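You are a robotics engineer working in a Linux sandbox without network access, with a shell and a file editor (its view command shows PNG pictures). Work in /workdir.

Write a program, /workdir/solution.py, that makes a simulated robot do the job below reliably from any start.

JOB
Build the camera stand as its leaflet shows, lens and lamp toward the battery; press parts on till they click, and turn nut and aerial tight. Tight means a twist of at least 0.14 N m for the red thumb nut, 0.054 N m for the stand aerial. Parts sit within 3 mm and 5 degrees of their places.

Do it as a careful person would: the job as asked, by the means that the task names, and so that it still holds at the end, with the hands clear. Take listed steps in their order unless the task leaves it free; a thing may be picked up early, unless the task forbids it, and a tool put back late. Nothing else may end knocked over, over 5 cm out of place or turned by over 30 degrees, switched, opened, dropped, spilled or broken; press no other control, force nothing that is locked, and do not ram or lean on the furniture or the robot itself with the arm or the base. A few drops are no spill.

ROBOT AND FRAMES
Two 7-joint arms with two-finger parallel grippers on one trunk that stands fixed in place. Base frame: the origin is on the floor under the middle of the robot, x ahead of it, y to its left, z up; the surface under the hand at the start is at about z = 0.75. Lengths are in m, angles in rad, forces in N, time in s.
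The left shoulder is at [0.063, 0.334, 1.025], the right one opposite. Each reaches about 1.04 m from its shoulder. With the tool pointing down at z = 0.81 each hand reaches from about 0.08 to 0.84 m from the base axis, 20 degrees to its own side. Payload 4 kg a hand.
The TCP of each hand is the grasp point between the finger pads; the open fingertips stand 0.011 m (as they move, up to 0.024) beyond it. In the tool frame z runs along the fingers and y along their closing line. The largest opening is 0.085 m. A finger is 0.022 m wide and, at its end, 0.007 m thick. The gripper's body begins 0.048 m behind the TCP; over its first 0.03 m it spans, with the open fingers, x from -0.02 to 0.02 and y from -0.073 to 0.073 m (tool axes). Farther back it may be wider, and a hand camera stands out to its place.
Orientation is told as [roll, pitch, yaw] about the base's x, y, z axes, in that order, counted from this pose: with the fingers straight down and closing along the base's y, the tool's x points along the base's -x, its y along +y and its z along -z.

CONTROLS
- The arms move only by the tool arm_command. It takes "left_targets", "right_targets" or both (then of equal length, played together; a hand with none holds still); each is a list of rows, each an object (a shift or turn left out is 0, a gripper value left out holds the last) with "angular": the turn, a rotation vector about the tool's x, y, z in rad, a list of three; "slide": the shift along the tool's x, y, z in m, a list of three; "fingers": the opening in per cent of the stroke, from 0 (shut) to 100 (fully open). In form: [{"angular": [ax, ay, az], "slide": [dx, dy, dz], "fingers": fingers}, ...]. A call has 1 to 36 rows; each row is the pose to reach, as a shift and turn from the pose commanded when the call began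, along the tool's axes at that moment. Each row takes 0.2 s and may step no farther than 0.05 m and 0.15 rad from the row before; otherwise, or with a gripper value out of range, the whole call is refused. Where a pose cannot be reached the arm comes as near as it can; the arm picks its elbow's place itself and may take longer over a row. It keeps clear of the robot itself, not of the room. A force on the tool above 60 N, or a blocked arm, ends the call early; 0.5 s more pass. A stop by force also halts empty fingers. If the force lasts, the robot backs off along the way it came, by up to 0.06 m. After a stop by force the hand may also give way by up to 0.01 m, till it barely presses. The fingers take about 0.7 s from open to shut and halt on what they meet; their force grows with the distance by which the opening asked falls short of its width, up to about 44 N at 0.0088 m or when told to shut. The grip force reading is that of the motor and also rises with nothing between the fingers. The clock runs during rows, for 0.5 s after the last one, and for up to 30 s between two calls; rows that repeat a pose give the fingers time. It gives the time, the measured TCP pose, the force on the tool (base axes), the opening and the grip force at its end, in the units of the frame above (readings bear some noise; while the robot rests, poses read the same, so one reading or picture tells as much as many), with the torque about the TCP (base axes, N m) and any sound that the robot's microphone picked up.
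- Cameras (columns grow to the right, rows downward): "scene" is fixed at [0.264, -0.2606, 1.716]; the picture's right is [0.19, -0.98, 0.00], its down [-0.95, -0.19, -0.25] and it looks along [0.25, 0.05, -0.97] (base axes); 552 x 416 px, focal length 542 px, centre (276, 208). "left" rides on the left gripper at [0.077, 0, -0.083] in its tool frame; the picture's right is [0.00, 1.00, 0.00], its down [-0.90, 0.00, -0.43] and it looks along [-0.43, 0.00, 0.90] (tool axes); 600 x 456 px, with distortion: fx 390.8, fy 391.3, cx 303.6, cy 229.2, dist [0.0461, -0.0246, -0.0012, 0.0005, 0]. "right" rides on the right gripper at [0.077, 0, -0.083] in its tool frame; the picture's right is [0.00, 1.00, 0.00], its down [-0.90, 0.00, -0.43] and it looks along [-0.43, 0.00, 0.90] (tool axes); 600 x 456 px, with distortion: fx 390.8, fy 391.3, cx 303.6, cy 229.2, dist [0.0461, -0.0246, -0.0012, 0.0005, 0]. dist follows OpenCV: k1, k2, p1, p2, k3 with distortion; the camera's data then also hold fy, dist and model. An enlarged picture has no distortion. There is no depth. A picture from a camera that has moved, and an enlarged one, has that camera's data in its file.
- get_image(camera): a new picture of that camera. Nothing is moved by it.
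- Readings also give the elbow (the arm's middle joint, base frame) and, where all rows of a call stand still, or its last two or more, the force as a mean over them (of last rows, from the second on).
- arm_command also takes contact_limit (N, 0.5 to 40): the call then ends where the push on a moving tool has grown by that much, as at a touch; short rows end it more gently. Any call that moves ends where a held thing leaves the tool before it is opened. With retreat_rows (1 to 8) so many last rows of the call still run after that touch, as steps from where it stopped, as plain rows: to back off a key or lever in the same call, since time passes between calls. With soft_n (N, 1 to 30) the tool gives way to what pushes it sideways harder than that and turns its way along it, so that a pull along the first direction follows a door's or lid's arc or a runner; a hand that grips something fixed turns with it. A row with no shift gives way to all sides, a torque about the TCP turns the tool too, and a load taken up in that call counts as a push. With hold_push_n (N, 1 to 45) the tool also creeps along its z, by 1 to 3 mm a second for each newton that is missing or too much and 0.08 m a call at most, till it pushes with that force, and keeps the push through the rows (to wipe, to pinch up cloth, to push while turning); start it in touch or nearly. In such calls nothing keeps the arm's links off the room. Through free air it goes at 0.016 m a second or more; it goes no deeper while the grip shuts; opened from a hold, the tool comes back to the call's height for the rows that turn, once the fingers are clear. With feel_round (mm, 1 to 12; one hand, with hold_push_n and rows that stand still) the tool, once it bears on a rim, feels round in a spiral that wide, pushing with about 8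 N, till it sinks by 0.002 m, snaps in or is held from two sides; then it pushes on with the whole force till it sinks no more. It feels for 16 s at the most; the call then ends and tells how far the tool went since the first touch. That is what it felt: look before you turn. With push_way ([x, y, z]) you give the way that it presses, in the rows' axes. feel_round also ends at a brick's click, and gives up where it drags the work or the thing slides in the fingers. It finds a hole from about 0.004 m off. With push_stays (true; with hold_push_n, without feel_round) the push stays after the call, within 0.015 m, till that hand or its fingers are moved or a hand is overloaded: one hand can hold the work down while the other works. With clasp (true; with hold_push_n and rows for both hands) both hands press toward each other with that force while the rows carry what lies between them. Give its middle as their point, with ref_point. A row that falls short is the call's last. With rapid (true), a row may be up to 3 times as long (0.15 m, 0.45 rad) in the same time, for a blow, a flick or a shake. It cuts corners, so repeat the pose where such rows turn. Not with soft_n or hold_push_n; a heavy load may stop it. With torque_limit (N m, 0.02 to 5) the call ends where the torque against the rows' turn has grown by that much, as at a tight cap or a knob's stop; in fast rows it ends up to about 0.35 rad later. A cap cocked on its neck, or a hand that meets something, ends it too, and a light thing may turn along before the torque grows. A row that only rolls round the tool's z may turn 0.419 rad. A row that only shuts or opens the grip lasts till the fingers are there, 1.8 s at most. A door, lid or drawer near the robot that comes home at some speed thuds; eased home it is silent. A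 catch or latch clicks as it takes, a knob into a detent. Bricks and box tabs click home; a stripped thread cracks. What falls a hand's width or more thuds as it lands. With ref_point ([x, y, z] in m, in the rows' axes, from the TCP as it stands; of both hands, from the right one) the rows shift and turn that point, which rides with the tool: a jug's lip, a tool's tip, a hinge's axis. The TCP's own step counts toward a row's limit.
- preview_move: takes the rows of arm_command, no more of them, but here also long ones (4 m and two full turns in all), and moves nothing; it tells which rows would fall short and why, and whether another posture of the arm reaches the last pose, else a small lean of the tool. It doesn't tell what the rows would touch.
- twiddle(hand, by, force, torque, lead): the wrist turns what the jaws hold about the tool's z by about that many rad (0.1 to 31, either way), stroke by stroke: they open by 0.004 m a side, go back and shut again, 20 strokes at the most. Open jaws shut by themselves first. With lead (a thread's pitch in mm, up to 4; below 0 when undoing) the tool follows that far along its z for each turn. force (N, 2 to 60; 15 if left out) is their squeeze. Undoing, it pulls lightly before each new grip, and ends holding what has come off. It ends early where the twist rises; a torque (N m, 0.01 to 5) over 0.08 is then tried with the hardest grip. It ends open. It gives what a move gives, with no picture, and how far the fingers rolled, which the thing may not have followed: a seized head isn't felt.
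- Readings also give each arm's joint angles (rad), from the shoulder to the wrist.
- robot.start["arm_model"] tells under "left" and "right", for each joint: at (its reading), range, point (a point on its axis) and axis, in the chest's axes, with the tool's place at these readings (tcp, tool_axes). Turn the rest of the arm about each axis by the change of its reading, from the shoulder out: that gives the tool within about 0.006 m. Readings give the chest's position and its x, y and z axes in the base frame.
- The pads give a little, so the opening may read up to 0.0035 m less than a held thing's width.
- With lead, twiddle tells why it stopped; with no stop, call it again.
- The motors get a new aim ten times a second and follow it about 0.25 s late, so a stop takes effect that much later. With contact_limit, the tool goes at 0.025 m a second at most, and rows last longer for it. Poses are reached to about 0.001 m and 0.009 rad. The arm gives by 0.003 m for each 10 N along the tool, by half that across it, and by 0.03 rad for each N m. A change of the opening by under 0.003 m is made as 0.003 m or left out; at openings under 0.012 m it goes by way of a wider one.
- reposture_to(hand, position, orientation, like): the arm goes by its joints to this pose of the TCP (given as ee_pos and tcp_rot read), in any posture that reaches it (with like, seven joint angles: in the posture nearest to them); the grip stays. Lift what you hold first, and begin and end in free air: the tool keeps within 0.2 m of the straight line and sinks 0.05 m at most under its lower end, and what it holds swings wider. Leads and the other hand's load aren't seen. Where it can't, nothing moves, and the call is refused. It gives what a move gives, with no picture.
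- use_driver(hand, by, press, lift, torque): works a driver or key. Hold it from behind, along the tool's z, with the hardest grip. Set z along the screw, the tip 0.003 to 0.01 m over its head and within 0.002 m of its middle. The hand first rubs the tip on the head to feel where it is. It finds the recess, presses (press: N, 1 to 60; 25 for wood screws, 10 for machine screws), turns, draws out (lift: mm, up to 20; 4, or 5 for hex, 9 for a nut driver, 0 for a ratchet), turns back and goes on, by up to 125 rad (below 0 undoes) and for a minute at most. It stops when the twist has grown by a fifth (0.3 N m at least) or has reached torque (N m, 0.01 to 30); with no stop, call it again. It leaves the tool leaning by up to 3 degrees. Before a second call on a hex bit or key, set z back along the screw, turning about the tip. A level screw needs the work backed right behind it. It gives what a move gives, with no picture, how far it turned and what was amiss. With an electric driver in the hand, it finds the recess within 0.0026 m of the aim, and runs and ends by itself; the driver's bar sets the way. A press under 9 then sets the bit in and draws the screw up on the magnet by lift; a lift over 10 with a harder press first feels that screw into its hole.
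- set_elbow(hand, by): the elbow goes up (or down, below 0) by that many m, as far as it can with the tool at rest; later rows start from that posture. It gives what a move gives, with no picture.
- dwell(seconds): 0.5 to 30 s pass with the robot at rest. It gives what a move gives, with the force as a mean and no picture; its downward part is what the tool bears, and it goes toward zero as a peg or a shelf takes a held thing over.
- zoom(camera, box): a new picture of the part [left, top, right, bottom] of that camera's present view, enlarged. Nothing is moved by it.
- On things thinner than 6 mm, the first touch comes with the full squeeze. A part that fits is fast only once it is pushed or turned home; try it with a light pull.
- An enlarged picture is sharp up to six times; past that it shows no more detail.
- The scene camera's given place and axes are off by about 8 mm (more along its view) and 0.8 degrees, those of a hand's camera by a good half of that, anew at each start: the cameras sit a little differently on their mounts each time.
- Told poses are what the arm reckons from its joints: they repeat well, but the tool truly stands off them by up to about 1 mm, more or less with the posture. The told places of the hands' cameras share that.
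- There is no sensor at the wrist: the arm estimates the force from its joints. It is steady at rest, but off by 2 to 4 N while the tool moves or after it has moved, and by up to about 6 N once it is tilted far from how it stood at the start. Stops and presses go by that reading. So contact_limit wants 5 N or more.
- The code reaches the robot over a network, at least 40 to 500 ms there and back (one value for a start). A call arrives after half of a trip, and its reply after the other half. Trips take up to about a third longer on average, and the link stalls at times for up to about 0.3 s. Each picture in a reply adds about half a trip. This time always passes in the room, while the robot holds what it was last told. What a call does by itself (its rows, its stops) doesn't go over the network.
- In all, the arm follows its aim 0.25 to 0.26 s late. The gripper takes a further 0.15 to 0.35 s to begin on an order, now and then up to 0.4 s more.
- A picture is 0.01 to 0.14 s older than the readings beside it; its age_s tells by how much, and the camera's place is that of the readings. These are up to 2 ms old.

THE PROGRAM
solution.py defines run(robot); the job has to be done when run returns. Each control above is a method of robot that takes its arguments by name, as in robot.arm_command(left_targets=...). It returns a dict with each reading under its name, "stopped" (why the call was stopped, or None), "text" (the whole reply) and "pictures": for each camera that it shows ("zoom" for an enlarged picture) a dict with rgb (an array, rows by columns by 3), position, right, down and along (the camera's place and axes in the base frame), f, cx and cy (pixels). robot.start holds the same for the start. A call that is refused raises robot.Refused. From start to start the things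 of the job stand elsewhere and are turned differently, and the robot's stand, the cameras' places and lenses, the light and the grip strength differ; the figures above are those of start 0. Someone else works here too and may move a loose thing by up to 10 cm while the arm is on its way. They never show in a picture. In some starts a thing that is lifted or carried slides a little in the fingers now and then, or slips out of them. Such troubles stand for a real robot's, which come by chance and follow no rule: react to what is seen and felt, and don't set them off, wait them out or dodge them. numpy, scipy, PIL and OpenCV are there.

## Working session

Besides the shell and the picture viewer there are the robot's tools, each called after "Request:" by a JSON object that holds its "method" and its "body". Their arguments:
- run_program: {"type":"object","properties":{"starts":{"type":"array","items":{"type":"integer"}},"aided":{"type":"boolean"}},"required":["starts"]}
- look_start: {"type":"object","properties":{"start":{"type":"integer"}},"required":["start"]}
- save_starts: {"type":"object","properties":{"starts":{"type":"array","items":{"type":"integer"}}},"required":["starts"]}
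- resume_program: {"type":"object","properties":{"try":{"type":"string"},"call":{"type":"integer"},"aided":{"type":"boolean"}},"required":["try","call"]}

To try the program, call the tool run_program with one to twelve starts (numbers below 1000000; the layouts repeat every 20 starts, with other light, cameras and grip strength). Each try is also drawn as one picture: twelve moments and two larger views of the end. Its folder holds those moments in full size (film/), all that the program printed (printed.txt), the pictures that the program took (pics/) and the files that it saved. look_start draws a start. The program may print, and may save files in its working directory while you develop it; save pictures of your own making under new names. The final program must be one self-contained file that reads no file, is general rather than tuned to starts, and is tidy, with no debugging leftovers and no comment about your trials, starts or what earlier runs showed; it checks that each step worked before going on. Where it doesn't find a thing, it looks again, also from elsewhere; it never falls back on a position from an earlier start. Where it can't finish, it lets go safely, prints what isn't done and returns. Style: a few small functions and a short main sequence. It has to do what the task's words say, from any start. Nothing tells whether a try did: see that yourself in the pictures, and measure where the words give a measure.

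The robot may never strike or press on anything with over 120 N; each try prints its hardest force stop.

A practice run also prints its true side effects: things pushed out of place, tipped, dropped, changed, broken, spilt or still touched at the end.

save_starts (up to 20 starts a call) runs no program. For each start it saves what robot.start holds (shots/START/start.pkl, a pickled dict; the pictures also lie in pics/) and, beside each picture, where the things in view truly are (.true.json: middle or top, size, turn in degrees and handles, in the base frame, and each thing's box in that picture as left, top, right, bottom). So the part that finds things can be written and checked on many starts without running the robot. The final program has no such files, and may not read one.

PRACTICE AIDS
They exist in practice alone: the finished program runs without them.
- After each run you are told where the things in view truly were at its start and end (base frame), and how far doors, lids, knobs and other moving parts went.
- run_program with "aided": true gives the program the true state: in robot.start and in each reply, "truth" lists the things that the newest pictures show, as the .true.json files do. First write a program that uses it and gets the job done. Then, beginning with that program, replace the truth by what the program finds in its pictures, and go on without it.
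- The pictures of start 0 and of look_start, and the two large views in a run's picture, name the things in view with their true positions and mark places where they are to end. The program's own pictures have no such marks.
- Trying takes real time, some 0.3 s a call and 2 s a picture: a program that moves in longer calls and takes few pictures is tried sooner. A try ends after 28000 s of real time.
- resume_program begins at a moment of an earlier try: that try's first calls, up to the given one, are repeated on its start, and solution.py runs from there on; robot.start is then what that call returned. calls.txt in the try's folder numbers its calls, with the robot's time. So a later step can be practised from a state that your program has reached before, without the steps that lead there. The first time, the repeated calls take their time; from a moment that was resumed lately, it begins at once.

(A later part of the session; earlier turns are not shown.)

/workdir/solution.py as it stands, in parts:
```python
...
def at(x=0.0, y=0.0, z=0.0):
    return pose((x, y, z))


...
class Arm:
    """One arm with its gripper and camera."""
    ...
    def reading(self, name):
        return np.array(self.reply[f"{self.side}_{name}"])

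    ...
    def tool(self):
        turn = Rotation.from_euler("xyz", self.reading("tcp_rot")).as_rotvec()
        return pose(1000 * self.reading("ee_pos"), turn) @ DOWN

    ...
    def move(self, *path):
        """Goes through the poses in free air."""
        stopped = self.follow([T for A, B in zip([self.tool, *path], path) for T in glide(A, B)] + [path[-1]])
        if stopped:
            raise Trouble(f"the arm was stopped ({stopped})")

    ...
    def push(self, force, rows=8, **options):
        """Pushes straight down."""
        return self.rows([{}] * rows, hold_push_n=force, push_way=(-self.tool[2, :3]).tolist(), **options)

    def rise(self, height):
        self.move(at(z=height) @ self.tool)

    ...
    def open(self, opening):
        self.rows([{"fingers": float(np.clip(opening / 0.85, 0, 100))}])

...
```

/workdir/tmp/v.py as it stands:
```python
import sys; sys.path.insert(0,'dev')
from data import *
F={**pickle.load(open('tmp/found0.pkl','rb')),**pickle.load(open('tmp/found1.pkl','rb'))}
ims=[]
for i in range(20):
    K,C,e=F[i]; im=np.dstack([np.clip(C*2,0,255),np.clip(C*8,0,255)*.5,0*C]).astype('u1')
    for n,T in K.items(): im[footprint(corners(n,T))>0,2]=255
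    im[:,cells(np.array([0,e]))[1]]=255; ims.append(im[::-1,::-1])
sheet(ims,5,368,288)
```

```bash
cd /workdir && cat src/2_shapes.py dev/tail.py mk.sh tmp/sub.py dev/v.py
```

```text
# ---------------------------------------------------------------- shapes

def rect(width, depth):
    return np.array([[1, -1], [1, 1], [-1, 1], [-1, -1]]) * [width / 2, depth / 2]


def ring(diameter, sides=24):
    angles = (np.arange(sides) + 0.5) * 2 * np.pi / sides
    return np.c_[np.cos(angles), np.sin(angles)] * diameter / 2


class Solid:
    """A convex body between a lower and an upper outline. A very thin one is a mark drawn on a face."""

    def __init__(self, lower, upper, z0, z1, colour, place, bevel=0.0):
        self.moved = lambda T: Solid(lower, upper, z0, z1, colour, T @ place, bevel)
        count = len(lower)
        low, high = apply(place, np.c_[lower, [z0] * count]), apply(place, np.c_[upper, [z1] * count])
        next_low, next_high = np.roll(low, -1, 0), np.roll(high, -1, 0)
        up, side = np.tile(place[:3, 2], (count, 1)), unit(np.cross(next_low - low, high - low))
        self.flat, self.colour, self.bevel, self.corners = z1 - z0 < 1, colour, bevel, np.r_[low, high]
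        self.normals = np.r_[side, up[:1], -up[:1]]
        self.offsets = (self.normals * np.r_[low, high[:1], low[:1]]).sum(1)
        self.edges = [(high, next_high, up, up, True)] if self.flat else [
            (high, next_high, side, up, count < 13 or side[0] @ up[0] < 0.3),
            (low, next_low, side, -up, count < 13 or side[0] @ up[0] > -0.3),
            (low, high, np.roll(side, 1, 0), side, count < 9)]

    def entry(self, points, rays):
        """How far each ray runs until it enters the body; infinity where it misses."""
        rate = rays @ self.normals.T + 1e-9
        run = (self.offsets - 0.05 - points @ self.normals.T) / rate
        enter, leave = np.where(rate < 0, run, -1e4).max(1), np.where(rate >= 0, run, 1e4).min(1)
        return np.where(leave > np.maximum(enter, 0.2), enter, np.inf)


def box(width, depth, z0, z1, colour=None, place=HERE, bevel=0.7):
    return Solid(rect(width, depth), rect(width, depth), z0, z1, colour, place, bevel)


def rod(lower, upper, z0, z1, colour=None, place=HERE, sides=24):
    return Solid(ring(lower, sides), ring(upper, sides), z0, z1, colour, place)


def mark(outline, place, colour=None):
    return Solid(outline, outline, -0.5, 0.06, colour, place)


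class Shape:
    """Solids and marks, with sample points along all their edges."""

    def __init__(self, *pieces, spacing=1.5):
        self.pieces = pieces
        self.solids = [piece for piece in pieces if not piece.flat]
        self.corners = np.vstack([solid.corners for solid in self.solids])
        self.middle = (self.corners.min(0) + self.corners.max(0)) / 2
        samples = []
        for piece in pieces:
            for starts, ends, first, second, sharp in piece.edges:
                for a, b, n1, n2 in zip(starts, ends, first, second):
                    count = max(1, int(np.linalg.norm(b - a) / spacing))
                    samples += [np.r_[a + (i + 0.5) / count * (b - a), unit(b - a), n1, n2, piece.bevel, sharp]
                                for i in range(count)]
        self.samples = np.array(samples)

    def hides(self, points, eye):
        rays, reach = unit(eye - points), np.linalg.norm(eye - points, axis=1)
        return np.any([solid.entry(points, rays) < reach for solid in self.solids], axis=0)

    def contour(self, eye):
        """The edge points that show from the eye, and the edges' directions there."""
        points, along, n1, n2, bevel, sharp = np.split(self.samples, [3, 6, 9, 12, 13], axis=1)
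        rays = unit(eye - points)
        front1, front2 = (rays * n1).sum(1) > 0, (rays * n2).sum(1) > 0
        rim = front1 != front2
        shown = rim | (front1 & front2 & (sharp[:, 0] > 0))
        shown[shown] = ~self.hides(points[shown], eye)
        out, across = n1 + n2, unit(np.cross(rays, along))
        across *= np.sign((across * out).sum(1))[:, None]
        rounded = points + bevel * (np.where(rim[:, None], across, unit(out)) - out)
        return rounded[shown], along[shown]

    def rest(self, turned):
        """The pose of the shape, turned so, with its middle over the origin and its lowest point at z = 0."""
        corners = apply(turned, self.corners)
        low, high = corners.min(0), corners.max(0)
        return at(-(low[0] + high[0]) / 2, -(low[1] + high[1]) / 2, -low[2]) @ turned

    def from_above(self, T, places):
        """The height and colour that the shape, at pose T, shows over each of the places (n x 2)."""
        starts = apply(inv(T), np.c_[places, np.full(len(places), 2000.0)])
        runs = np.array([piece.entry(starts, np.tile(-T[2, :3], (len(places), 1))) for piece in self.pieces])
        return 2000 - runs.min(0), np.array([piece.colour for piece in self.pieces])[runs.argmin(0)]


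# Each part stands upright in its own frame: the origin is in its underside and its front looks along -y.
FRONT, BACK = rx(90), rx(-90)
SHAPES = {
    "foot": Shape(box(100, 60, 0, 1.2), box(150, 110, 1.2, 20, "dark", bevel=3),
                  box(36, 36, 20, 40, "dark", at(0, 20)), mark(rect(27.5, 27.5), at(0, 20, 40), "dark"),
                  box(48.8, 24.8, 20, 36, "dark", at(0, -36)), mark(rect(43.5, 19.6), at(0, -36, 36), "dark"),
                  rod(5.6, 5.6, 20, 27.6, None, at(58, -36)), spacing=2.5),
    "battery": Shape(box(40, 16, 0, 48, "blue", bevel=1), mark(rect(32, 20.4), at(0, -8, 31.8) @ FRONT, "light"),
                     mark(rect(32, 20.4), at(0, 8, 31.8) @ BACK, "light")),
    "aerial": Shape(rod(12.6, 12.6, 0, 12, None), rod(12.3, 12.7, 12, 31, "dark"), rod(12.7, 8.7, 31, 71, "dark"),
                    rod(8.7, 7, 71, 74.7, "dark")),
    "column": Shape(box(24, 24, 0, 85, "light"), box(14, 14, 85, 94, "light"), rod(6, 6, 94, 109, "light")),
    "bridge": Shape(box(164, 30, 0, 10, "dark"), mark(rect(14.7, 14.7), at(0, 0, 10)),
                    box(17.6, 10.4, 10, 18.7, "light", at(-58)), box(17.6, 10.4, 10, 18.7, "light", at(58))),
    "nut": Shape(rod(17.5, 17.5, 0, 3.4, "red"), rod(26.6, 26.6, 3.4, 14, "red", sides=12),
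                 mark(ring(6.6), at(0, 0, 14)), spacing=1),
    "camera": Shape(box(42, 30, 0, 10, "white"), box(42, 30, 10, 32, "white"), box(42, 30, 32, 48, "white"),
                    rod(24.7, 24.7, 0, 7, "dark", at(0, -15, 27) @ FRONT),
                    mark(ring(4.3), at(0, 0, 47.9)), mark(ring(6.7), at(13, 6, 48), "dark"),
                    mark(rect(19.5, 12), rx(180), "dark")),
    "lamp": Shape(box(50, 32.8, 0, 11, "dark", at(0, -4.4), bevel=1), box(50, 24, 11, 51.7, "dark", bevel=1),
                  *[box(3.4, 8.8, 11, 46, "dark", at(x, -16.4), bevel=0.5) for x in (-23.2, 23.2)],
                  *[box(4.4, 3.3, 11, 44, "dark", at(x, -19), bevel=0.5) for x in (-19.3, 19.3)],
                  mark(rect(38, 34), at(0, -12.2, 31.7) @ FRONT, "light"), mark(rect(19.5, 12), rx(180), "dark")),
    "filter": Shape(box(41.9, 4.2, 0, 53.7, "orange", bevel=0.5)),
    "microphone": Shape(rod(3.4, 3.4, 1, 14, None), rod(13, 13, 14, 40, "light"), rod(13, 20.7, 40, 43.1, "dark"),
                        rod(20.7, 20.7, 43.1, 56.7, "dark"), rod(20.7, 15, 56.7, 60, "dark"), spacing=1),
    "rack": Shape(box(180, 40, 0, 20, "light"), spacing=3),
}




# ================= dev logging
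import pickle, time, traceback, inspect as _inspect
np.set_printoptions(precision=1, suppress=True, linewidth=220)
LOG, STAT, B = [], dict(elbow=999.0, calls=0), [None]
TN = {'foot':'stand foot','stand':'stand foot','battery':'stand battery','aerial':'stand aerial','column':'stand column','bridge':'stand bridge','nut':'red thumb nut','camera':'stand camera','lamp':'stand lamp','filter':'lamp filter','microphone':'plug-in microphone'}
TRUTH = {}
def _who():
    return '/'.join(f.function for f in _inspect.stack(0)[2:7][::-1] if f.function[0] not in '_<' and f.function not in ('glance', 'rows', 'follow', 'carry', 'try_step', 'do_step', 'run'))
def _name(shape): return next(n for n, s in SHAPES.items() if s is shape)
def _save():
    pickle.dump(dict(log=LOG, corr=View.correction), open('views.pkl', 'wb'))
def _keep(v, tag, items):
    if not hasattr(v, 'jpg'): v.jpg = cv2.imencode('.png', v.rgb)[1]
    LOG.append(dict(tag=tag, png=v.jpg, f=v.f, c=v.centre, told=v.told, items=items, opening=B[0].arm.opening, mounted=dict(B[0].mounted), things=dict(B[0].things), load=B[0].load, truth=dict(TRUTH)))
    return len(LOG) - 1
_fit = fit
def fit(views, shape, T, *a, **k):
    T2, s = _fit(views, shape, T, *a, **k)
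    who = _who()
    if 'find' not in who and 'inspect' not in who and not (k.get('calibrate') and len(views) == len(STATIONS)):
        n = _name(shape); D = inv(T) @ T2; e = ''
        if TN.get(n) in TRUTH: e = 'true-err %s' % (apply(T2, (SHAPES['foot'] if n == 'stand' else shape).middle[None])[0] - 1000 * np.array(TRUTH[TN[n]]['centre']))
        print('   see#%d' % _keep(views[0], who, [(n, T2)]), who, n, D[:3, 3], np.degrees(turn_of(D)), round(float(s), 2), e, 'apart %.1f' % views[0].apart(corners(n, T), corners(n, T2)) if 'check_grip' in who else '')
    if 'inspect' in who: STAT.setdefault('alts', []).append((s, T2, views))
    return T2, s
_insp = Bench.inspect
def _inspect_(self, name):
    STAT['alts'] = []; T0 = self.things[name]
    try: _insp(self, name)
    finally:
        for k in (1, 2, 3):
            A = sorted([x for x in STAT['alts'] if len(x[2]) == k], key=lambda x: -x[0])
            if A: print('   inspect#%d' % _keep(A[0][2][-1], 'inspect', [(name, A[0][1])]), name, k, [round(float(x[0]), 2) for x in A[:4]], np.array(gap(A[0][1], T0)), 'up', A[0][1][2, :3])
Bench.inspect = _inspect_
_call = Arm.call
def _call_(self, control, **k):
    r = _call(self, control, **k); STAT['calls'] += 1
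    for t in self.reply.get('truth', []): TRUTH[t['name']] = t
    if self.side == 'right':
        b = B[0]; d = 1000 * self.reading('elbow')[1] - b.reach.wall
        if b.calibrated: STAT['elbow'] = min(STAT['elbow'], d)
        if d < 110 and b.calibrated: print('   !elbow', round(d), self.tool[:3, 3], self.reading('joint angles'))
        special = control != 'arm_command' or 'hold_push_n' in k
        if special or r or self.reply.get('heard'):
            e = ''
            if b.load and 'stand' in b.things: e = (inv(b.seat(b.load)) @ b.place(b.load))[:3, 3] if SEATS[b.load].parent in b.mounted else ''
            if len(e) and np.abs(e).max() > 60: e = 'z %.1f' % (corners(b.load, b.place(b.load))[:, 2].min() - TABLE)
            print('   t%d' % self.reply['t'], _who(), {x: y for x, y in k.items() if x in ('hold_push_n', 'feel_round', 'torque')} or '', e if len(e) else self.tool[:3, 3], 'F', self.reading('ft_force'), 'w', round(self.opening, 1), self.reply.get('fingers rolled', ''), (r or '').replace('stopped in row','row').replace('the force on the tool changed by as much as was asked; the','touch')[:70].replace(' (right hand)',''), self.reply.get('heard') or '')
    return r
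Arm.call = _call_
for _m in ('picture', 'close_up'):
    def _wrap(f):
        def g(self, *a, **k):
            rob = self.robot
            class R:
                def __getattr__(s, n):
                    def h(**kk):
                        r = getattr(rob, n)(**kk)
                        for t in r.get('truth', []): TRUTH[t['name']] = t
                        if r.get('heard'): print('   heard', r['heard'])
                        return r
                    return h
            self.robot = R()
            try: return f(self, *a, **k)
            finally: self.robot = rob
        return g
    setattr(Arm, _m, _wrap(getattr(Arm, _m)))
_binit = Bench.__init__
def _binit_(self, robot): B[0] = self; _binit(self, robot)
Bench.__init__ = _binit_
_sinit = Survey.__init__
def _sinit_(self, views, load): STAT['views'] = views; _sinit(self, views, load)
Survey.__init__ = _sinit_
_survey = Bench.survey
def _survey_(self):
    old = dict(self.things); STAT['views'] = []
    try: _survey(self)
    finally:
        ids = [_keep(v, 'survey', list(self.things.items())) for v in STAT['views']]
        if LOG: LOG[-1]['clutter'] = self.clutter
    print('  survey t%d' % self.arm.reply['t'], '#', ids[:1], 'wall', self.reach.wall, 'missing', [n for n in RESTS if n not in self.things and n not in self.mounted and n != self.load],
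          'moved', {n: np.array(gap(T, old[n])) for n, T in self.things.items() if n in old and np.linalg.norm(middle(n, T) - middle(n, old[n])) > 4},
          'off', {n: round(e) for n, T in self.things.items() if TN.get(n) in TRUTH and n != 'stand' and (e := np.linalg.norm(middle(n, T) - 1000 * np.array(TRUTH[TN[n]]['centre']))) > 3})
Bench.survey = _survey_
_travel = Bench.travel
def _travel_(self, T):
    try: _travel(self, T)
    finally:
        q, a = self.reach.posture(T), self.arm.reading('joint angles'); g = gap(self.arm.tool, T)
        if g[0] > 2 or g[1] > 1 or abs(q[6] - a[6]) > 0.7: print('   !travel', _who(), T[:3, 3], np.array(g), 'q', a * 10, 'model', q * 10)
Bench.travel = _travel_
_carry = carry
def carry(bench, name, move):
    sl = lambda t: round(np.degrees(np.arctan2(t[2, 0], -t[2, 2])))
    print('==', name, 't%d' % bench.arm.reply['t'], 'MOUNT' if move.final else 'move', 'price %.1f' % move.price, 'grip %.0f/%d *%d' % (move.grip.width, move.grip.opening, move.grip.price), 'slant', sl(bench.place(name) @ move.grip.pose), sl(move.target @ move.grip.pose), bench.place(name)[:3, 3], '->', move.target[:3, 3])
    _carry(bench, name, move)
_check = check_grip
def check_grip(bench):
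    G = bench.grip.pose; _check(bench)
    if G is not bench.grip.pose: D = inv(bench.grip.pose) @ G; print('   SLID', inv(bench.grip.pose)[:3, 3] - inv(G)[:3, 3], np.degrees(turn_of(D)))
check_grip = check_grip
_run = run
def run(robot):
    t0 = time.time()
    try: _run(robot)
    except Exception: traceback.print_exc(file=__import__('sys').stdout)
    finally: _save()
    print('END t', B[0].arm.reply['t'], 'elbow', round(STAT['elbow']), 'calls', STAT['calls'], 'pics', len(LOG), 'real', round(time.time() - t0))
    for n, T in B[0].mounted.items(): print('  ', n, (inv(BUILT[n]) @ T)[:3, 3], round(np.degrees(heading(T)), 1), end='')
    print()
#!/bin/bash
# usage: mk.sh [dev/tail.py ...]
cd /workdir; cat src/[1-8]*.py "$@" > solution.py
def sub(path, old, new):
    path='/workdir/'+path; s=open(path).read(); assert s.count(old)==1,(path,old,s.count(old)); open(path,'w').write(s.replace(old,new))
def between(path, a, b, new):
    path='/workdir/'+path; s=open(path).read(); i=s.index(a); j=s.index(b,i) if b else len(s); open(path,'w').write(s[:i]+new+s[j:])
import sys; sys.path.insert(0,'/workdir/dev')
from show import *
import glob
def loadlog(run):
    d=pickle.load(open(glob.glob(f'/workdir/runs/{run}*')[0]+'/views.pkl','rb')); View.correction=d['corr']; return d['log']
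def view(e):
    rgb=cv2.imdecode(e['png'],1); t=e['told']
    return View(dict(rgb=rgb,f=e['f'],cx=e['c'][0],cy=e['c'][1],position=t[:3,3]/1000,right=t[:3,0],down=t[:3,1],along=t[:3,2]),e['opening'])
def stand(e): SHAPES['stand']=Shape(*[p.moved(T) for n,T in e['mounted'].items() for p in SHAPES[n].pieces],spacing=2)
if __name__=='__main__':
    L=loadlog(sys.argv[1]); idx=list(eval(sys.argv[2])); cols=int(sys.argv[3]) if len(sys.argv)>3 else 3; w=int(sys.argv[4]) if len(sys.argv)>4 else 500
    ims=[]
    for i in idx:
        e=L[i]; stand(e); ims.append(overlay(cv2.imdecode(e['png'],1),e['f'],e['c'],e['told']@View.correction,e['items']))
    sheet(ims,cols,w,int(w*.76),labels=[f"{i} {L[i]['tag'].split('/')[-1]} {L[i]['items'][0][0] if L[i]['items'] else ''}" for i in idx])
```

```bash
cd /workdir && ls runs | tail -20; grep -n "" runs/031_start0/calls.txt | sed -n 225,250p | cut -c1-220
```

```text
026_start23
027_start1
027_start10
027_start11
027_start12
027_start14
027_start15
027_start2
027_start5
027_start6
027_start7
027_start8
027_start9
028_start16
028_start17
028_start18
028_start19
029_start0
030_start0
031_start0
225:225 704.6 s arm_command
226:226 708.0 s arm_command
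227:227 709.9 s arm_command
228:228 714.2 s arm_command
229:229 715.6 s arm_command
230:230 715.7 s zoom
231:231 716.0 s zoom
232:232 716.3 s zoom
233:233 717.5 s arm_command
234:234 719.9 s arm_command
235:235 721.6 s arm_command
236:236 722.8 s arm_command
237:237 724.3 s arm_command
238:238 725.9 s arm_command
239:239 728.7 s arm_command
240:240 729.9 s arm_command
241:241 734.2 s arm_command
242:242 736.4 s arm_command
243:243 738.2 s arm_command
244:244 738.4 s get_image
245:245 741.3 s arm_command
246:246 741.5 s get_image
247:247 744.9 s arm_command
248:248 745.1 s get_image
249:249 749.5 s arm_command
250:250 749.7 s get_image
```

```bash
cd /workdir && grep -n "camera" runs/031_start0/printed.txt | head -40 | cut -c1-260; echo; sed -n '/== camera.*MOUNT/,+14p' runs/031_start0/printed.txt | cut -c1-260
```

```text
68:   inspect#48 camera 1 [0.97, 0.54, 0.51, 0.48] [0.3 0.1] up [-0.  1. -0.]
69:== camera t637 move price 12.4 grip 42/60 *0 slant 0 0 [410.  -83.4 772. ] -> [336. -80. 772.]
70:   see#49 take/sight camera [ 0.5  0.  -0.1] [ 0.  -0.1  0. ] 0.96 true-err [ 0.  -0.4  0.5] 
71:   see#50 put_down/check_grip/check_grip camera [-0.3 -0.2 -0.4] [-0.2 -0.  -0. ] 0.81 true-err [-0.9  0.   0.1] apart 0.5
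73:== camera t667 move price 6.3 grip 42/60 *0 slant -35 55 [336. -80. 772.] -> [358.2 -77.  750. ]
74:   see#51 take/sight camera [-0.1  0.  -0.1] [0. 0. 0.] 0.94 true-err [-0.1 -0.  -0.5] 
75:   see#52 put_down/check_grip/check_grip camera [ 0.4  0.5 -0.6] [ 0. -0. -0.] 0.99 true-err [-0.6  0.5  0.4] apart 0.8
77:== camera t694 MOUNT price 0.3 grip 42/60 *0 slant 0 0 [358.2 -77.  750. ] -> [ 520.7 -252.2  865. ]
78:   see#53 take/sight camera [0.2 0.  0. ] [ 0.  -0.   0.1] 0.96 true-err [-0.8 -0.9  0. ] 
79:   see#54 insert/check_grip/check_grip camera [0.1 0.3 0.4] [ 0.5 -0.   0. ] 0.84 true-err [-0.  -0.2 -0.4] apart 0.5
82:camera: the camera is not fast
92:camera: the camera is not fast
102:camera: the camera is not fast
104:camera: the camera is not fast
114:camera: the camera is not fast
124:camera: the camera is not fast
134:camera: the camera is not fast
144:camera: the camera is not fast
145:Not done: camera, lamp, filter, microphone.
147:   foot [0. 0. 0.] -0.0   battery [ 0.  -0.2  0. ] -0.0   aerial [-0.2 -0.3  0. ] -7.7   column [-0.1 -0.1  0. ] -1.2   bridge [ 0.2 -0.1  0. ] 0.1   nut [-0.2 -0.2  0. ] -6.4   camera [ 0.2 -0.3  0. ] 0.1

== camera t694 MOUNT price 0.3 grip 42/60 *0 slant 0 0 [358.2 -77.  750. ] -> [ 520.7 -252.2  865. ]
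   see#53 take/sight camera [0.2 0.  0. ] [ 0.  -0.   0.1] 0.96 true-err [-0.8 -0.9  0. ] 
   see#54 insert/check_grip/check_grip camera [0.1 0.3 0.4] [ 0.5 -0.   0. ] 0.84 true-err [-0.  -0.2 -0.4] apart 0.5
   see#55 insert/sight stand [ 0.4 -0.3 -0. ] [-0.   0.   0.1] 0.8 true-err [-0.2  0.3 -0. ] 
   see#56 insert/remeasure bridge [ 0.  -0.1  0. ] [0. 0. 0.] 0.91 true-err [-0.5 -0.2 -0.7] 
camera: the camera is not fast
  survey t772 # [57] wall -690.0 missing [] moved {} off {'microphone': 4}
   t790 fasten/press/feel  [ 520.5 -251.4  935.8] F [ 0.2  0.2 -0.6] w 0.0  row 12: touch commanded pose now lies on the row's line,  
   t792 fasten/press/push_till_click/push {'hold_push_n': 10} [ 520.9 -251.1  935.6] F [-2.1  0.  11.3] w 0.0   
   t794 fasten/press/push_till_click/push {'hold_push_n': 16} [ 521.3 -251.1  935.5] F [-3.1 -0.5 16.3] w 0.0   
   t796 fasten/press/push_till_click/push {'hold_push_n': 22} [ 521.6 -250.9  935.4] F [-3.4 -0.5 23.1] w 0.0   
   t799 fasten/press/push_till_click/push {'hold_push_n': 28} [ 521.9 -250.7  935.5] F [-4.3 -0.7 28.2] w 0.0   
   t801 fasten/press/push_till_click/push {'hold_push_n': 34} [ 522.2 -250.6  935.4] F [-4.4 -0.8 33.3] w 0.0   
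   t803 fasten/press/push_till_click/push {'hold_push_n': 40} [ 522.5 -250.7  935.2] F [-5.7 -1.2 40. ] w 0.0   
   t805 fasten/press/push_till_click/push {'hold_push_n': 45} [ 522.8 -250.7  935.1] F [-7.1 -1.5 45.3] w 0.0   
```

```bash
cd /workdir && for r in 014 015 020 021 022; do echo "=== $r"; cat runs/${r}_start0/printed.txt | cut -c1-240 | tail -40; done | head -150
```

```text
=== 014
  open [-1.3  1.2 -3.9] F [-0.2, 1.6, -1.5] M [-0.07, 0.02, 0.01] w 60.1 0.0  
  see camera [-1.3  1.7 -1.3] [-0.4 -0.1 -2.1] 0.51
  left  F [-1.3, 1.3, -2.7] M [-0.13, -0.19, 0.05] w 60.1 0.2  
== lamp 589.4
 move 1.5 0 0 [ 548.4 -525.5  769. ]
  travel top 965.0 [0.5 0.2] dq 0.02 elbow [ 305.9 -410.  1356.7] 
  see lamp [ 0.3 -0.  -0.2] [ 0.  -0.1 -0. ] 0.88
  gripped [0. 0. 0.] F [0.2, 0.6, 0.7] M [0.03, -0.01, 0.18] w 50.0 43.6  
  travel top 861.0 [0.7 0.2] dq 0.53 elbow [ 371.9 -344.8 1305.9] 
  see lamp [ 0.2 -0.4 -0.1] [0.6 0.1 0. ] 0.8
  down [-0.  -0.7  0.3] F [-0.4, 0.3, -0.5] M [-0.08, 0.08, 0.12] w 50.0 43.8 stopped in row 7 (right hand): the force on the tool changed by as muc 
 move 0.1 -35 55 [ 564.8 -531.7  750. ]
  travel top 846.0 [0.5 0.5] dq 0.02 elbow [ 421.8 -335.1 1240. ] 
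  see lamp [-0.7 -0.   0.5] [ 0.  -0.5  0. ] 0.73
  gripped [ 0.1  0.  -0. ] F [0.3, 2.5, 0.8] M [-0.3, -0.1, 0.19] w 50.0 43.4  
  travel top 810.0 [0.4 0.1] dq 0.93 elbow [ 439.9 -175.9 1119.9] (array([  4. ,  13.3,   9.3,  10.8,  -0.3,  13.7, -19.4]), array([  0.5,  11.8,  -0. ,  10.6,   7.6,  15.5, -24.2]))
  see lamp [ 0.8 -0.1 -1.1] [-0.1 -0.   0.1] 0.74
  down [ 0.4 -0.2 -1.2] F [-0.5, 2.3, 0.9] M [-0.26, -0.43, 0.17] w 50.0 43.6 stopped in row 7 (right hand): the force on the tool changed by as muc 
 mount 0.2 50
  travel top 860.0 [0.5 0.3] dq 1.09 elbow [ 273.1 -609.1 1257. ] (array([ -8.9,  10. , -10.9,  14. ,   9. ,  12.8,   7.9]), array([-3.7,  7.2, -0. , 14.3,  0. ,  9.9, 14.2]))
  see lamp [ 0.4  0.  -0. ] [0.  0.  0.5] 0.75
  gripped [-0.1 -0.   0. ] F [-0.1, 0.5, -1.5] M [0.04, -0.15, 0.17] w 50.0 42.9  
  travel top 958.0 [0.7 0.3] dq 0.22 elbow [ 239.8 -323.1 1405. ] 
  see lamp [ 0.3  0.6 -1. ] [1.1 0.1 0. ] 0.86
  see foot [ 0.2  0.3 -0. ] [-0.  -0.   0.2] 0.57
  above [ 0.8  0.1 13. ] F [1.4, 1.5, -1.9] M [-0.18, 0.18, 0.08] w 50.0 43.1  
  touch [ 0.3  0.1 -1.6] F [-0.5, -1.6, 3.8] M [0.32, 0.01, 0.16] w 50.0 42.5  
  push10 [ 0.3  0.4 -2.5] F [-2.5, -2.3, 10.3] M [0.45, 0.01, 0.2] w 50.0 42.0  
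  push18 [ 0.5  0.1 -3.1] F [-4.6, -1.9, 17.1] M [0.54, 0.04, 0.24] w 50.0 42.7  
  push26 [ 0.4  0.2 -3.6] F [-7.2, -2.3, 24.8] M [0.72, 0.02, 0.21] w 50.0 43.0  
  push34 [ 0.7  0.4 -4.6] F [-9.5, -2.3, 33.0] M [0.82, 0.12, 0.12] w 50.0 42.9  
  open [ 0.9  0.1 -3.2] F [-0.7, 1.1, -0.7] M [-0.04, -0.03, 0.02] w 68.0 0.1  
  see lamp [-0.2 -2.5 -2.2] [-1.5  0.5 -0.4] 0.6
  left  F [-0.4, -0.3, -1.3] M [0.08, -0.08, -0.01] w 68.0 0.0  
[-0.5]
  travel top 969.0 [16.  15.3] dq 0.61 elbow [ 405.  -389.1 1258.1] 
  see lamp [-0.1 -0.9  0.5] [-1.8  0.2 -0.3] 0.69
[0.3]
  travel top 971.0 [0.3 0.3] dq 0.32 elbow [ 354.  -318.8 1325.9] 
  see lamp [ 0.1 -1.5  0.3] [ 1.   0.  -0.2] 0.87
=== 015
  travel top 978.0 [0.8 0.3] dq 0.14 elbow [ 262.  -197.1 1369. ] 
  touch [ 0.5  0.2 -2. ] F [-0.8, -1.0, 2.2] M [0.0, -0.12, 0.08] w 0.0 35.4  
  push10 [ 3.2  0.6 -4.6] F [-1.4, -3.3, 9.2] M [-0.17, 0.22, 0.11] w 0.0 35.4  
  push20 [ 6.9  0.7 -7.1] F [-5.2, -7.6, 20.5] M [-0.34, 0.27, 0.13] w 0.0 34.8  {'heard': 'snap'}
  up [-0.1  0.   3.3] F [-0.1, 1.1, -0.8] M [-0.3, 0.03, 0.07] w 0.0 35.4  
  travel top 976.0 [0.6 0.3] dq 0.52 elbow [ 256. -355. 1396.] 
  touch [-2.   0.2 -0.9] F [0.3, 2.7, 2.1] M [-0.02, 0.05, 0.12] w 0.0 35.1  
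  push10 [-4.   0.7 -4.5] F [-0.1, 4.1, 8.9] M [0.1, 0.1, 0.17] w 0.0 35.7  
  push20 [-5.4  1.  -6.4] F [-1.9, 6.2, 19.2] M [-0.04, 0.1, 0.19] w 0.0 35.4  
  push30 [-8.5  0.5 -8.3] F [-5.9, 7.7, 30.2] M [0.11, 0.29, 0.31] w 0.0 35.2  {'heard': 'snap'}
  up [-3.7  0.2 -3.4] F [1.4, 4.5, 2.8] M [0.02, 0.21, -0.01] w 0.0 35.4  
=== 020
  travel top 984.0 [0.7 0.3] dq 0.06 elbow [ 168.1 -287.  1429.1] 
  travel top 987.0 [0.5 0.1] dq 0.16 elbow [ 238.2 -386.  1401.8] 
  travel top 987.0 [0.8 0.4] dq 0.31 elbow [  76.  -338.1 1445. ] 
  travel top 987.0 [0.5 0.5] dq 0.57 elbow [ 256.1 -394.  1392. ] 
  travel top 987.0 [0.5 0.2] dq 0.74 elbow [ 162.1 -328.1 1433. ] 
  travel top 987.0 [0.7 0.3] dq 0.9 elbow [ 264.  -219.2 1376. ] (array([  5.3,   5.7,   8.9,  14.6,  -3.7,  13.7, -20.6]), array([  0.1,   4.7,  -0. ,  14.5,   0.6,  13. , -24.7]))
  travel top 988.0 [0.6 0.2] dq 0.34 elbow [ 257.1 -486.1 1362. ] 
  travel top 987.0 [0.5 0.4] dq 0.21 elbow [ 207.8 -352.  1418. ] 
  travel top 987.0 [0.7 0.2] dq 0.92 elbow [ 260.  -342.9 1395.1] (array([-0.2,  5.1, -9.2, 18. ,  9.9, 13.2, 10. ]), array([ 6.3,  3.5, -0. , 18.1,  6.6, 10.4, 12.8]))
  travel top 985.0 [0.6 0.4] dq 0.14 elbow [ 257.  -337.9 1397.1] 
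  travel top 986.0 [0.6 0.3] dq 1.07 elbow [  89.1 -333.9 1445. ] (array([ 0.4,  0.7, -2.7, 21.9,  4.9,  3.8, 24.3]), array([ -8.5,   2.1, -13.4,  22. ,   9.2,   5.5,  19.9]))
  travel top 985.0 [0.6 0.3] dq 0.27 elbow [ 325.1 -446.  1330.1] 
  travel top 986.0 [0.3 0.5] dq 0.17 elbow [ 165. -379. 1429.] 
  travel top 985.0 [0.1 0.3] dq 0.09 elbow [ 252.9 -275.  1395. ] 
  travel top 985.0 [0.7 0.4] dq 0.35 elbow [ 193.1 -342.9 1423.9] 
  travel top 986.0 [0.5 0.4] dq 0.09 elbow [ 185.  -437.  1412.1] 
  travel top 962.0 [0.5 0.3] dq 0.73 elbow [ 388. -354. 1287.] 
  travel top 876.0 [1.  0.2] dq 0.58 elbow [ 341.9 -219.8 1316.8] 
  travel top 876.0 [0.3 0.2] dq 0.88 elbow [ 440.9 -305.9 1202. ] (array([ 0.8, 11.5, -8.8,  7.3,  6.3, 15.6, 20. ]), array([ 3.3, 10.3,  0. ,  7.4, -1.3, 14.9, 23.1]))
  travel top 876.0 [1.  0.5] dq 0.15 elbow [ 212.   -89.9 1335. ] 
  travel top 876.0 [0.5 0.3] dq 0.57 elbow [ 258.  -125.8 1335.1] 
  travel top 908.0 [0.5 0.3] dq 0.26 elbow [ 306.   -84.  1261.8] 
  travel top 920.0 [0.4 0.4] dq 0.05 elbow [ 291.9 -261.  1369. ] 
  travel top 920.0 [0.4 0.2] dq 0.1 elbow [ 210.2 -235.2 1406.9] 
  travel top 920.0 [0.5 0.1] dq 0.05 elbow [ 394.  -226.8 1259. ] 
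  travel top 919.0 [0.3 0.3] dq 0.81 elbow [ 217.9 -176.  1383.1] (array([  8.1,   5.4,   8.1,  18.5,  -9. ,   8.9, -16.3]), array([  2.7,   4.5,  -0. ,  18.3,  -4.1,   6.5, -20.6]))
  travel top 920.0 [0.2 0.3] dq 0.26 elbow [ 336.  -124.2 1267. ] 
['lamp', 'lamp', 'lamp', 'lamp', 'lamp', 'lamp', 'lamp', 'lamp', 'camera', 'camera', 'camera', 'camera', 'camera', 'camera', 'camera', 'aerial', 'filter', 'filter', 'filter', 'filter', 'filter', 'rack', 'rack', 'rack', 'rack', 'rack', 'rack
=== 021
== filter 939.5
 mount 1.5 4
  travel top 919.0 [0.3 0.1] dq 0.2 elbow [ 360.7 -229.2 1301.1] 
  see filter [ 5.3 -0.4  0. ] [-0.   0.  -1.2] 0.92
  gripped [ 0. -0. -0.] F [0.1, 1.6, -0.6] M [-0.23, 0.01, 0.09] w 4.0 40.3  
  travel top 1021.0 [0.7 0.3] dq 0.19 elbow [ 202.  -328.9 1420.9] 
  see filter [-5.8  0.5  0.2] [0.1 3.  0. ] 0.94
  see lamp [ 0.4  0.5 -0. ] [ 0.   0.  -0.5] 0.83
  above [-0.3  0.5 46.2] F [-0.3, 0.9, -1.4] M [-0.24, -0.13, 0.06] w 4.0 40.2  
  touch [ 0.2  0.6 15.1] F [0.7, 1.9, -0.1] M [-0.22, 0.1, 0.08] w 4.0 40.0 stopped in row 13 (right hand): the force on the tool changed by as mu 
  push6 [ 0.4  0.6 14.5] F [-0.4, 0.3, 5.6] M [0.06, 0.21, 0.1] w 4.0 39.7  
  push10 [ 0.4  0.8 13.6] F [-1.4, 0.1, 9.4] M [0.27, 0.11, 0.16] w 4.0 39.9  
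  open [ 0.1  0.8 13.2] F [0.9, 0.9, -1.4] M [-0.1, 0.1, 0.09] w 22.0 0.1  
  see filter [-0.3  0.6 -0.4] [ 0.9 -0.1  0.5] 0.81
  left  F [0.3, 0.8, -1.3] M [-0.21, -0.1, -0.06] w 22.0 0.0  
== microphone 971.1
 move 3.3 -8 -8 [ 407.7 -143.8  754.4]
  travel top 1018.0 [0.2 0.4] dq 0.55 elbow [ 311.9 -319.9 1362. ] 
  see microphone [-0.   0.1 -0.2] [ 0.1  0.  -0. ] 0.76
  gripped [ 0. -0.  0.] F [0.9, 1.4, 0.3] M [-0.16, 0.11, 0.11] w 20.5 43.6  
  travel top 933.0 [0.5 0.3] dq 0.05 elbow [ 270.  -234.  1376.9] 
  see microphone [-0.   0.1  0.3] [0.1 0.3 0. ] 0.91
  down [ 0.8 -0.8 -0.4] F [1.1, 1.4, -0.2] M [-0.33, 0.07, 0.31] w 20.5 43.3 stopped in row 7 (right hand): the force on the tool changed by as muc 
 mount 0.1 20.7
  travel top 843.0 [0.2 0.1] dq 0.03 elbow [  46.9  -12.  1299.9] 
  see microphone [-0.1 -0.6 -0.6] [-0. -0.  0.] 0.81
  gripped [-0. -0.  0.] F [0.2, 3.2, -0.1] M [-0.3, 0.14, -0.14] w 20.5 43.8  
  travel top 1014.0 [0.4 0.3] dq 0.23 elbow [ 200.1 -217.9 1405. ] 
  see microphone [0.3 0.3 0.1] [ 0.1 -0.1  0. ] 0.82
  see camera [ 0.2 -0.  -0. ] [0.  0.  0.4] 0.87
  above [ 0.   0.3 17.6] F [0.6, 2.3, -0.2] M [-0.23, 0.24, 0.09] w 20.5 43.9  
  touch [0.  0.8 0.2] F [0.9, 3.9, 0.6] M [-0.42, 0.18, 0.06] w 20.5 43.7  
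  push6 [-1.8  1.5 -1.8] F [2.2, 5.2, 5.4] M [-0.27, 0.24, -0.08] w 20.5 43.8  
  push10 [-2.4  2.6 -3. ] F [1.6, 6.3, 10.2] M [-0.38, 0.36, -0.14] w 20.5 43.7  
  open [-2.1  2.  -1.9] F [1.2, 1.4, -0.6] M [-0.26, 0.17, -0.02] w 38.9 0.0  
  see microphone [1.  0.6 0.6] [-0.  -0.4 -0.1] 0.78
  left  F [0.0, 3.4, -0.6] M [-0.39, -0.03, -0.16] w 38.9 0.0  
=== 022
  travel top 1018.0 [0.3 0.3] dq 0.04 elbow [ 261.1 -168.9 1358. ] 
  touch [ 1.5  0.9 -1.3] F [-0.8, -0.5, 3.9] M [-0.25, 0.18, 0.2] w 0.0 35.2  
  push5 [ 1.7  0.8 -1.7] F [0.8, -2.0, 4.8] M [-0.14, 0.33, 0.1] w 0.0 34.9  
  push8 [ 4.1  1.  -3.5] F [-1.0, -3.9, 8.3] M [-0.3, 0.22, 0.12] w 0.0 36.0  
  push11 [ 5.3  1.3 -4.2] F [-2.2, -5.6, 11.5] M [-0.33, 0.1, 0.12] w 0.0 35.2  
  push14 [ 6.5  1.1 -5.1] F [-2.2, -6.0, 14.3] M [-0.4, 0.2, 0.12] w 0.0 35.5  
  push18 [ 7.   1.3 -5.7] F [-3.6, -7.8, 17.7] M [-0.33, 0.34, 0.08] w 0.0 35.6  
  push22 [ 8.   1.5 -6.5] F [-4.9, -7.7, 21.6] M [-0.32, 0.36, 0.06] w 0.0 35.1  
  push26 [ 8.6  1.5 -6.9] F [-5.9, -8.1, 25.9] M [-0.34, 0.32, -0.01] w 0.0 35.6  
  up [ 0.2  0.6 20.1] F [1.3, 1.5, -1.3] M [-0.19, 0.26, -0.07] w 0.0 35.2  
  travel top 1018.0 [0.6 0.2] dq 0.8 elbow [ 231.1 -323.  1409.1] 
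  touch [-1.1  0.3 -1.2] F [-0.1, 3.2, 4.2] M [-0.13, 0.01, 0.22] w 0.0 34.2  
  push5 [-1.3  0.1 -1.5] F [0.3, 3.6, 4.4] M [-0.15, 0.0, 0.22] w 0.0 35.0  
  push8 [-3.2  1.  -3.1] F [1.1, 6.1, 7.1] M [-0.3, 0.15, 0.12] w 0.0 34.0  
  push11 [-4.2  1.1 -4.1] F [0.8, 6.5, 10.7] M [-0.06, 0.09, 0.11] w 0.0 33.9  
  push14 [-5.5  1.4 -5.2] F [1.1, 8.8, 14.5] M [-0.22, 0.22, 0.16] w 0.0 33.6  
  push18 [-7.3  2.  -6.1] F [-0.1, 11.2, 18.9] M [-0.38, 0.11, 0.13] w 0.0 33.7  {'heard': 'snap'}
  up [-0.2  0.7 22.7] F [0.7, 1.2, -1.4] M [-0.13, 0.14, 0.23] w 0.0 35.7  
```

```bash
cd /workdir && ls runs/022_start0 runs/031_start0; cat > tmp/t_cam.py <<'EOF'

np.set_printoptions(precision=1, suppress=True, linewidth=220)
def run(robot):
    arm = Arm(robot, "right")
    def show(tag):
        r = robot.get_image(camera="scene")
        tr = {t['name']: t for t in r.get('truth', [])}
        print(tag, arm.tool[:3, 3], arm.reading('ft_force'), round(arm.opening,1), arm.reply.get('heard'), arm.reply['stopped'], {k: (np.array(tr[k]['centre'])*1000) for k in ('stand camera', 'stand bridge', 'red thumb nut') if k in tr})
    show('start')
    print([t for t in robot.get_image(camera="scene")['truth'] if t['name'] in ('stand camera', 'stand bridge')])
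    T0 = arm.tool
    for dz in (-11, -18, -21, -23, -24, -25, -26, -27, -28):
        arm.move(at(z=dz) @ T0)
        show(dz)
    for f in (10, 16, 22, 28, 34):
        arm.push(f)
        show('push%d' % f)
        if f == 10: print(arm.reply['text'])
        if arm.clicked: break
    arm.open(60); show('open')
    arm.rise(60); show('up')
    print([t for t in robot.get_image(camera="scene")['truth'] if t['name'] in ('stand camera', 'stand bridge')])
EOF
cat src/[1-5]*.py tmp/t_cam.py > solution.py
```

```text
runs/022_start0:
calls.txt
film
film.png
pics
printed.txt
solution.py

runs/031_start0:
calls.txt
film
film.png
pics
printed.txt
solution.py
views.pkl
```

Request:
{"method": "resume_program", "body": {"try": "031_start0", "call": 232, "aided": true}}

```text
start 0: the program crashed; ended at 716 s after 0 calls; force stops 0; side effects: cam camera is still touched; picture: runs/032_start0/film.png
truly, at the start (base frame, m): stand foot middle [0.495, -0.308, 0.77], turned -96.0 degrees; stand bridge middle [0.641, -0.268, 0.759], turned -68.0 degrees; lamp filter middle [0.615, -0.075, 0.781], turned 0.0 degrees; stand battery middle [0.359, -0.415, 0.758], turned -142.0 degrees; stand aerial middle [0.555, -0.075, 0.791], turned -90.0 degrees; stand column middle [0.678, -0.412, 0.805], turned -85.0 degrees; red thumb nut middle [0.593, -0.142, 0.757], turned -15.0 degrees; stand camera middle [0.397, -0.103, 0.768], turned -34.0 degrees; stand lamp middle [0.541, -0.476, 0.766], turned -97.0 degrees; plug-in microphone middle [0.497, -0.174, 0.758], turned -171.0 degrees; thumb nut middle [0.46, 0.05, 0.757], turned -90.0 degrees; pack cover middle [0.48, 0.2, 0.754], turned -90.0 degrees; contact board middle [0.605, 0.05, 0.754], turned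 0.0 degrees; pack base middle [0.565, 0.2, 0.8], turned -90.0 degrees; battery cell middle [0.69, 0.119, 0.786], turned -90.0 degrees; battery cell middle [0.69, 0.152, 0.786], turned -90.0 degrees
truly, at the end (base frame, m): stand foot middle [0.494, -0.308, 0.77], turned -97.0 degrees; stand bridge middle [0.514, -0.31, 0.865], turned 83.0 degrees; lamp filter middle [0.615, -0.075, 0.781], turned 0.0 degrees; stand battery middle [0.459, -0.303, 0.794], turned -97.0 degrees; stand aerial middle [0.452, -0.361, 0.808], turned -176.0 degrees; stand column middle [0.514, -0.31, 0.825], turned -7.0 degrees; red thumb nut middle [0.514, -0.31, 0.872], turned -53.0 degrees; stand camera middle [0.518, -0.252, 0.913], turned -97.0 degrees; stand lamp middle [0.541, -0.476, 0.766], turned -97.0 degrees; plug-in microphone middle [0.497, -0.174, 0.758], turned -171.0 degrees; camera stand leaflet middle [0.811, -0.345, 0.883], turned -88.0 degrees; thumb nut middle [0.46, 0.05, 0.757], turned -90.0 degrees; contact board middle [0.605, 0.05, 0.754], turned 0.0 degrees; cell spacer middle [0.605, 0.35, 0.755], turned 0.0 degrees; pack cover middle [0.48, 0.2, 0.754], turned -90.0 degrees; battery cell middle [0.69, 0.119, 0.786], turned -90.0 degrees
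Traceback (most recent call last):
  File "solution.py", line 715, in run
    arm = Arm(robot, "right")
  File "solution.py", line 630, in __init__
    self.lens = robot.start["pictures"][side]
                ~~~~~~~~~~~~~~~~~~~~~~~^^^^^^
KeyError: 'right'
```

```bash
cd /workdir && sed -i 's/    arm = Arm(robot, "right")/    robot.start.setdefault("pictures", {})["right"] = None\n    arm = Arm(robot, "right")/' tmp/t_cam.py && cat src/[1-5]*.py tmp/t_cam.py > solution.py
```

```text
(no output)
```

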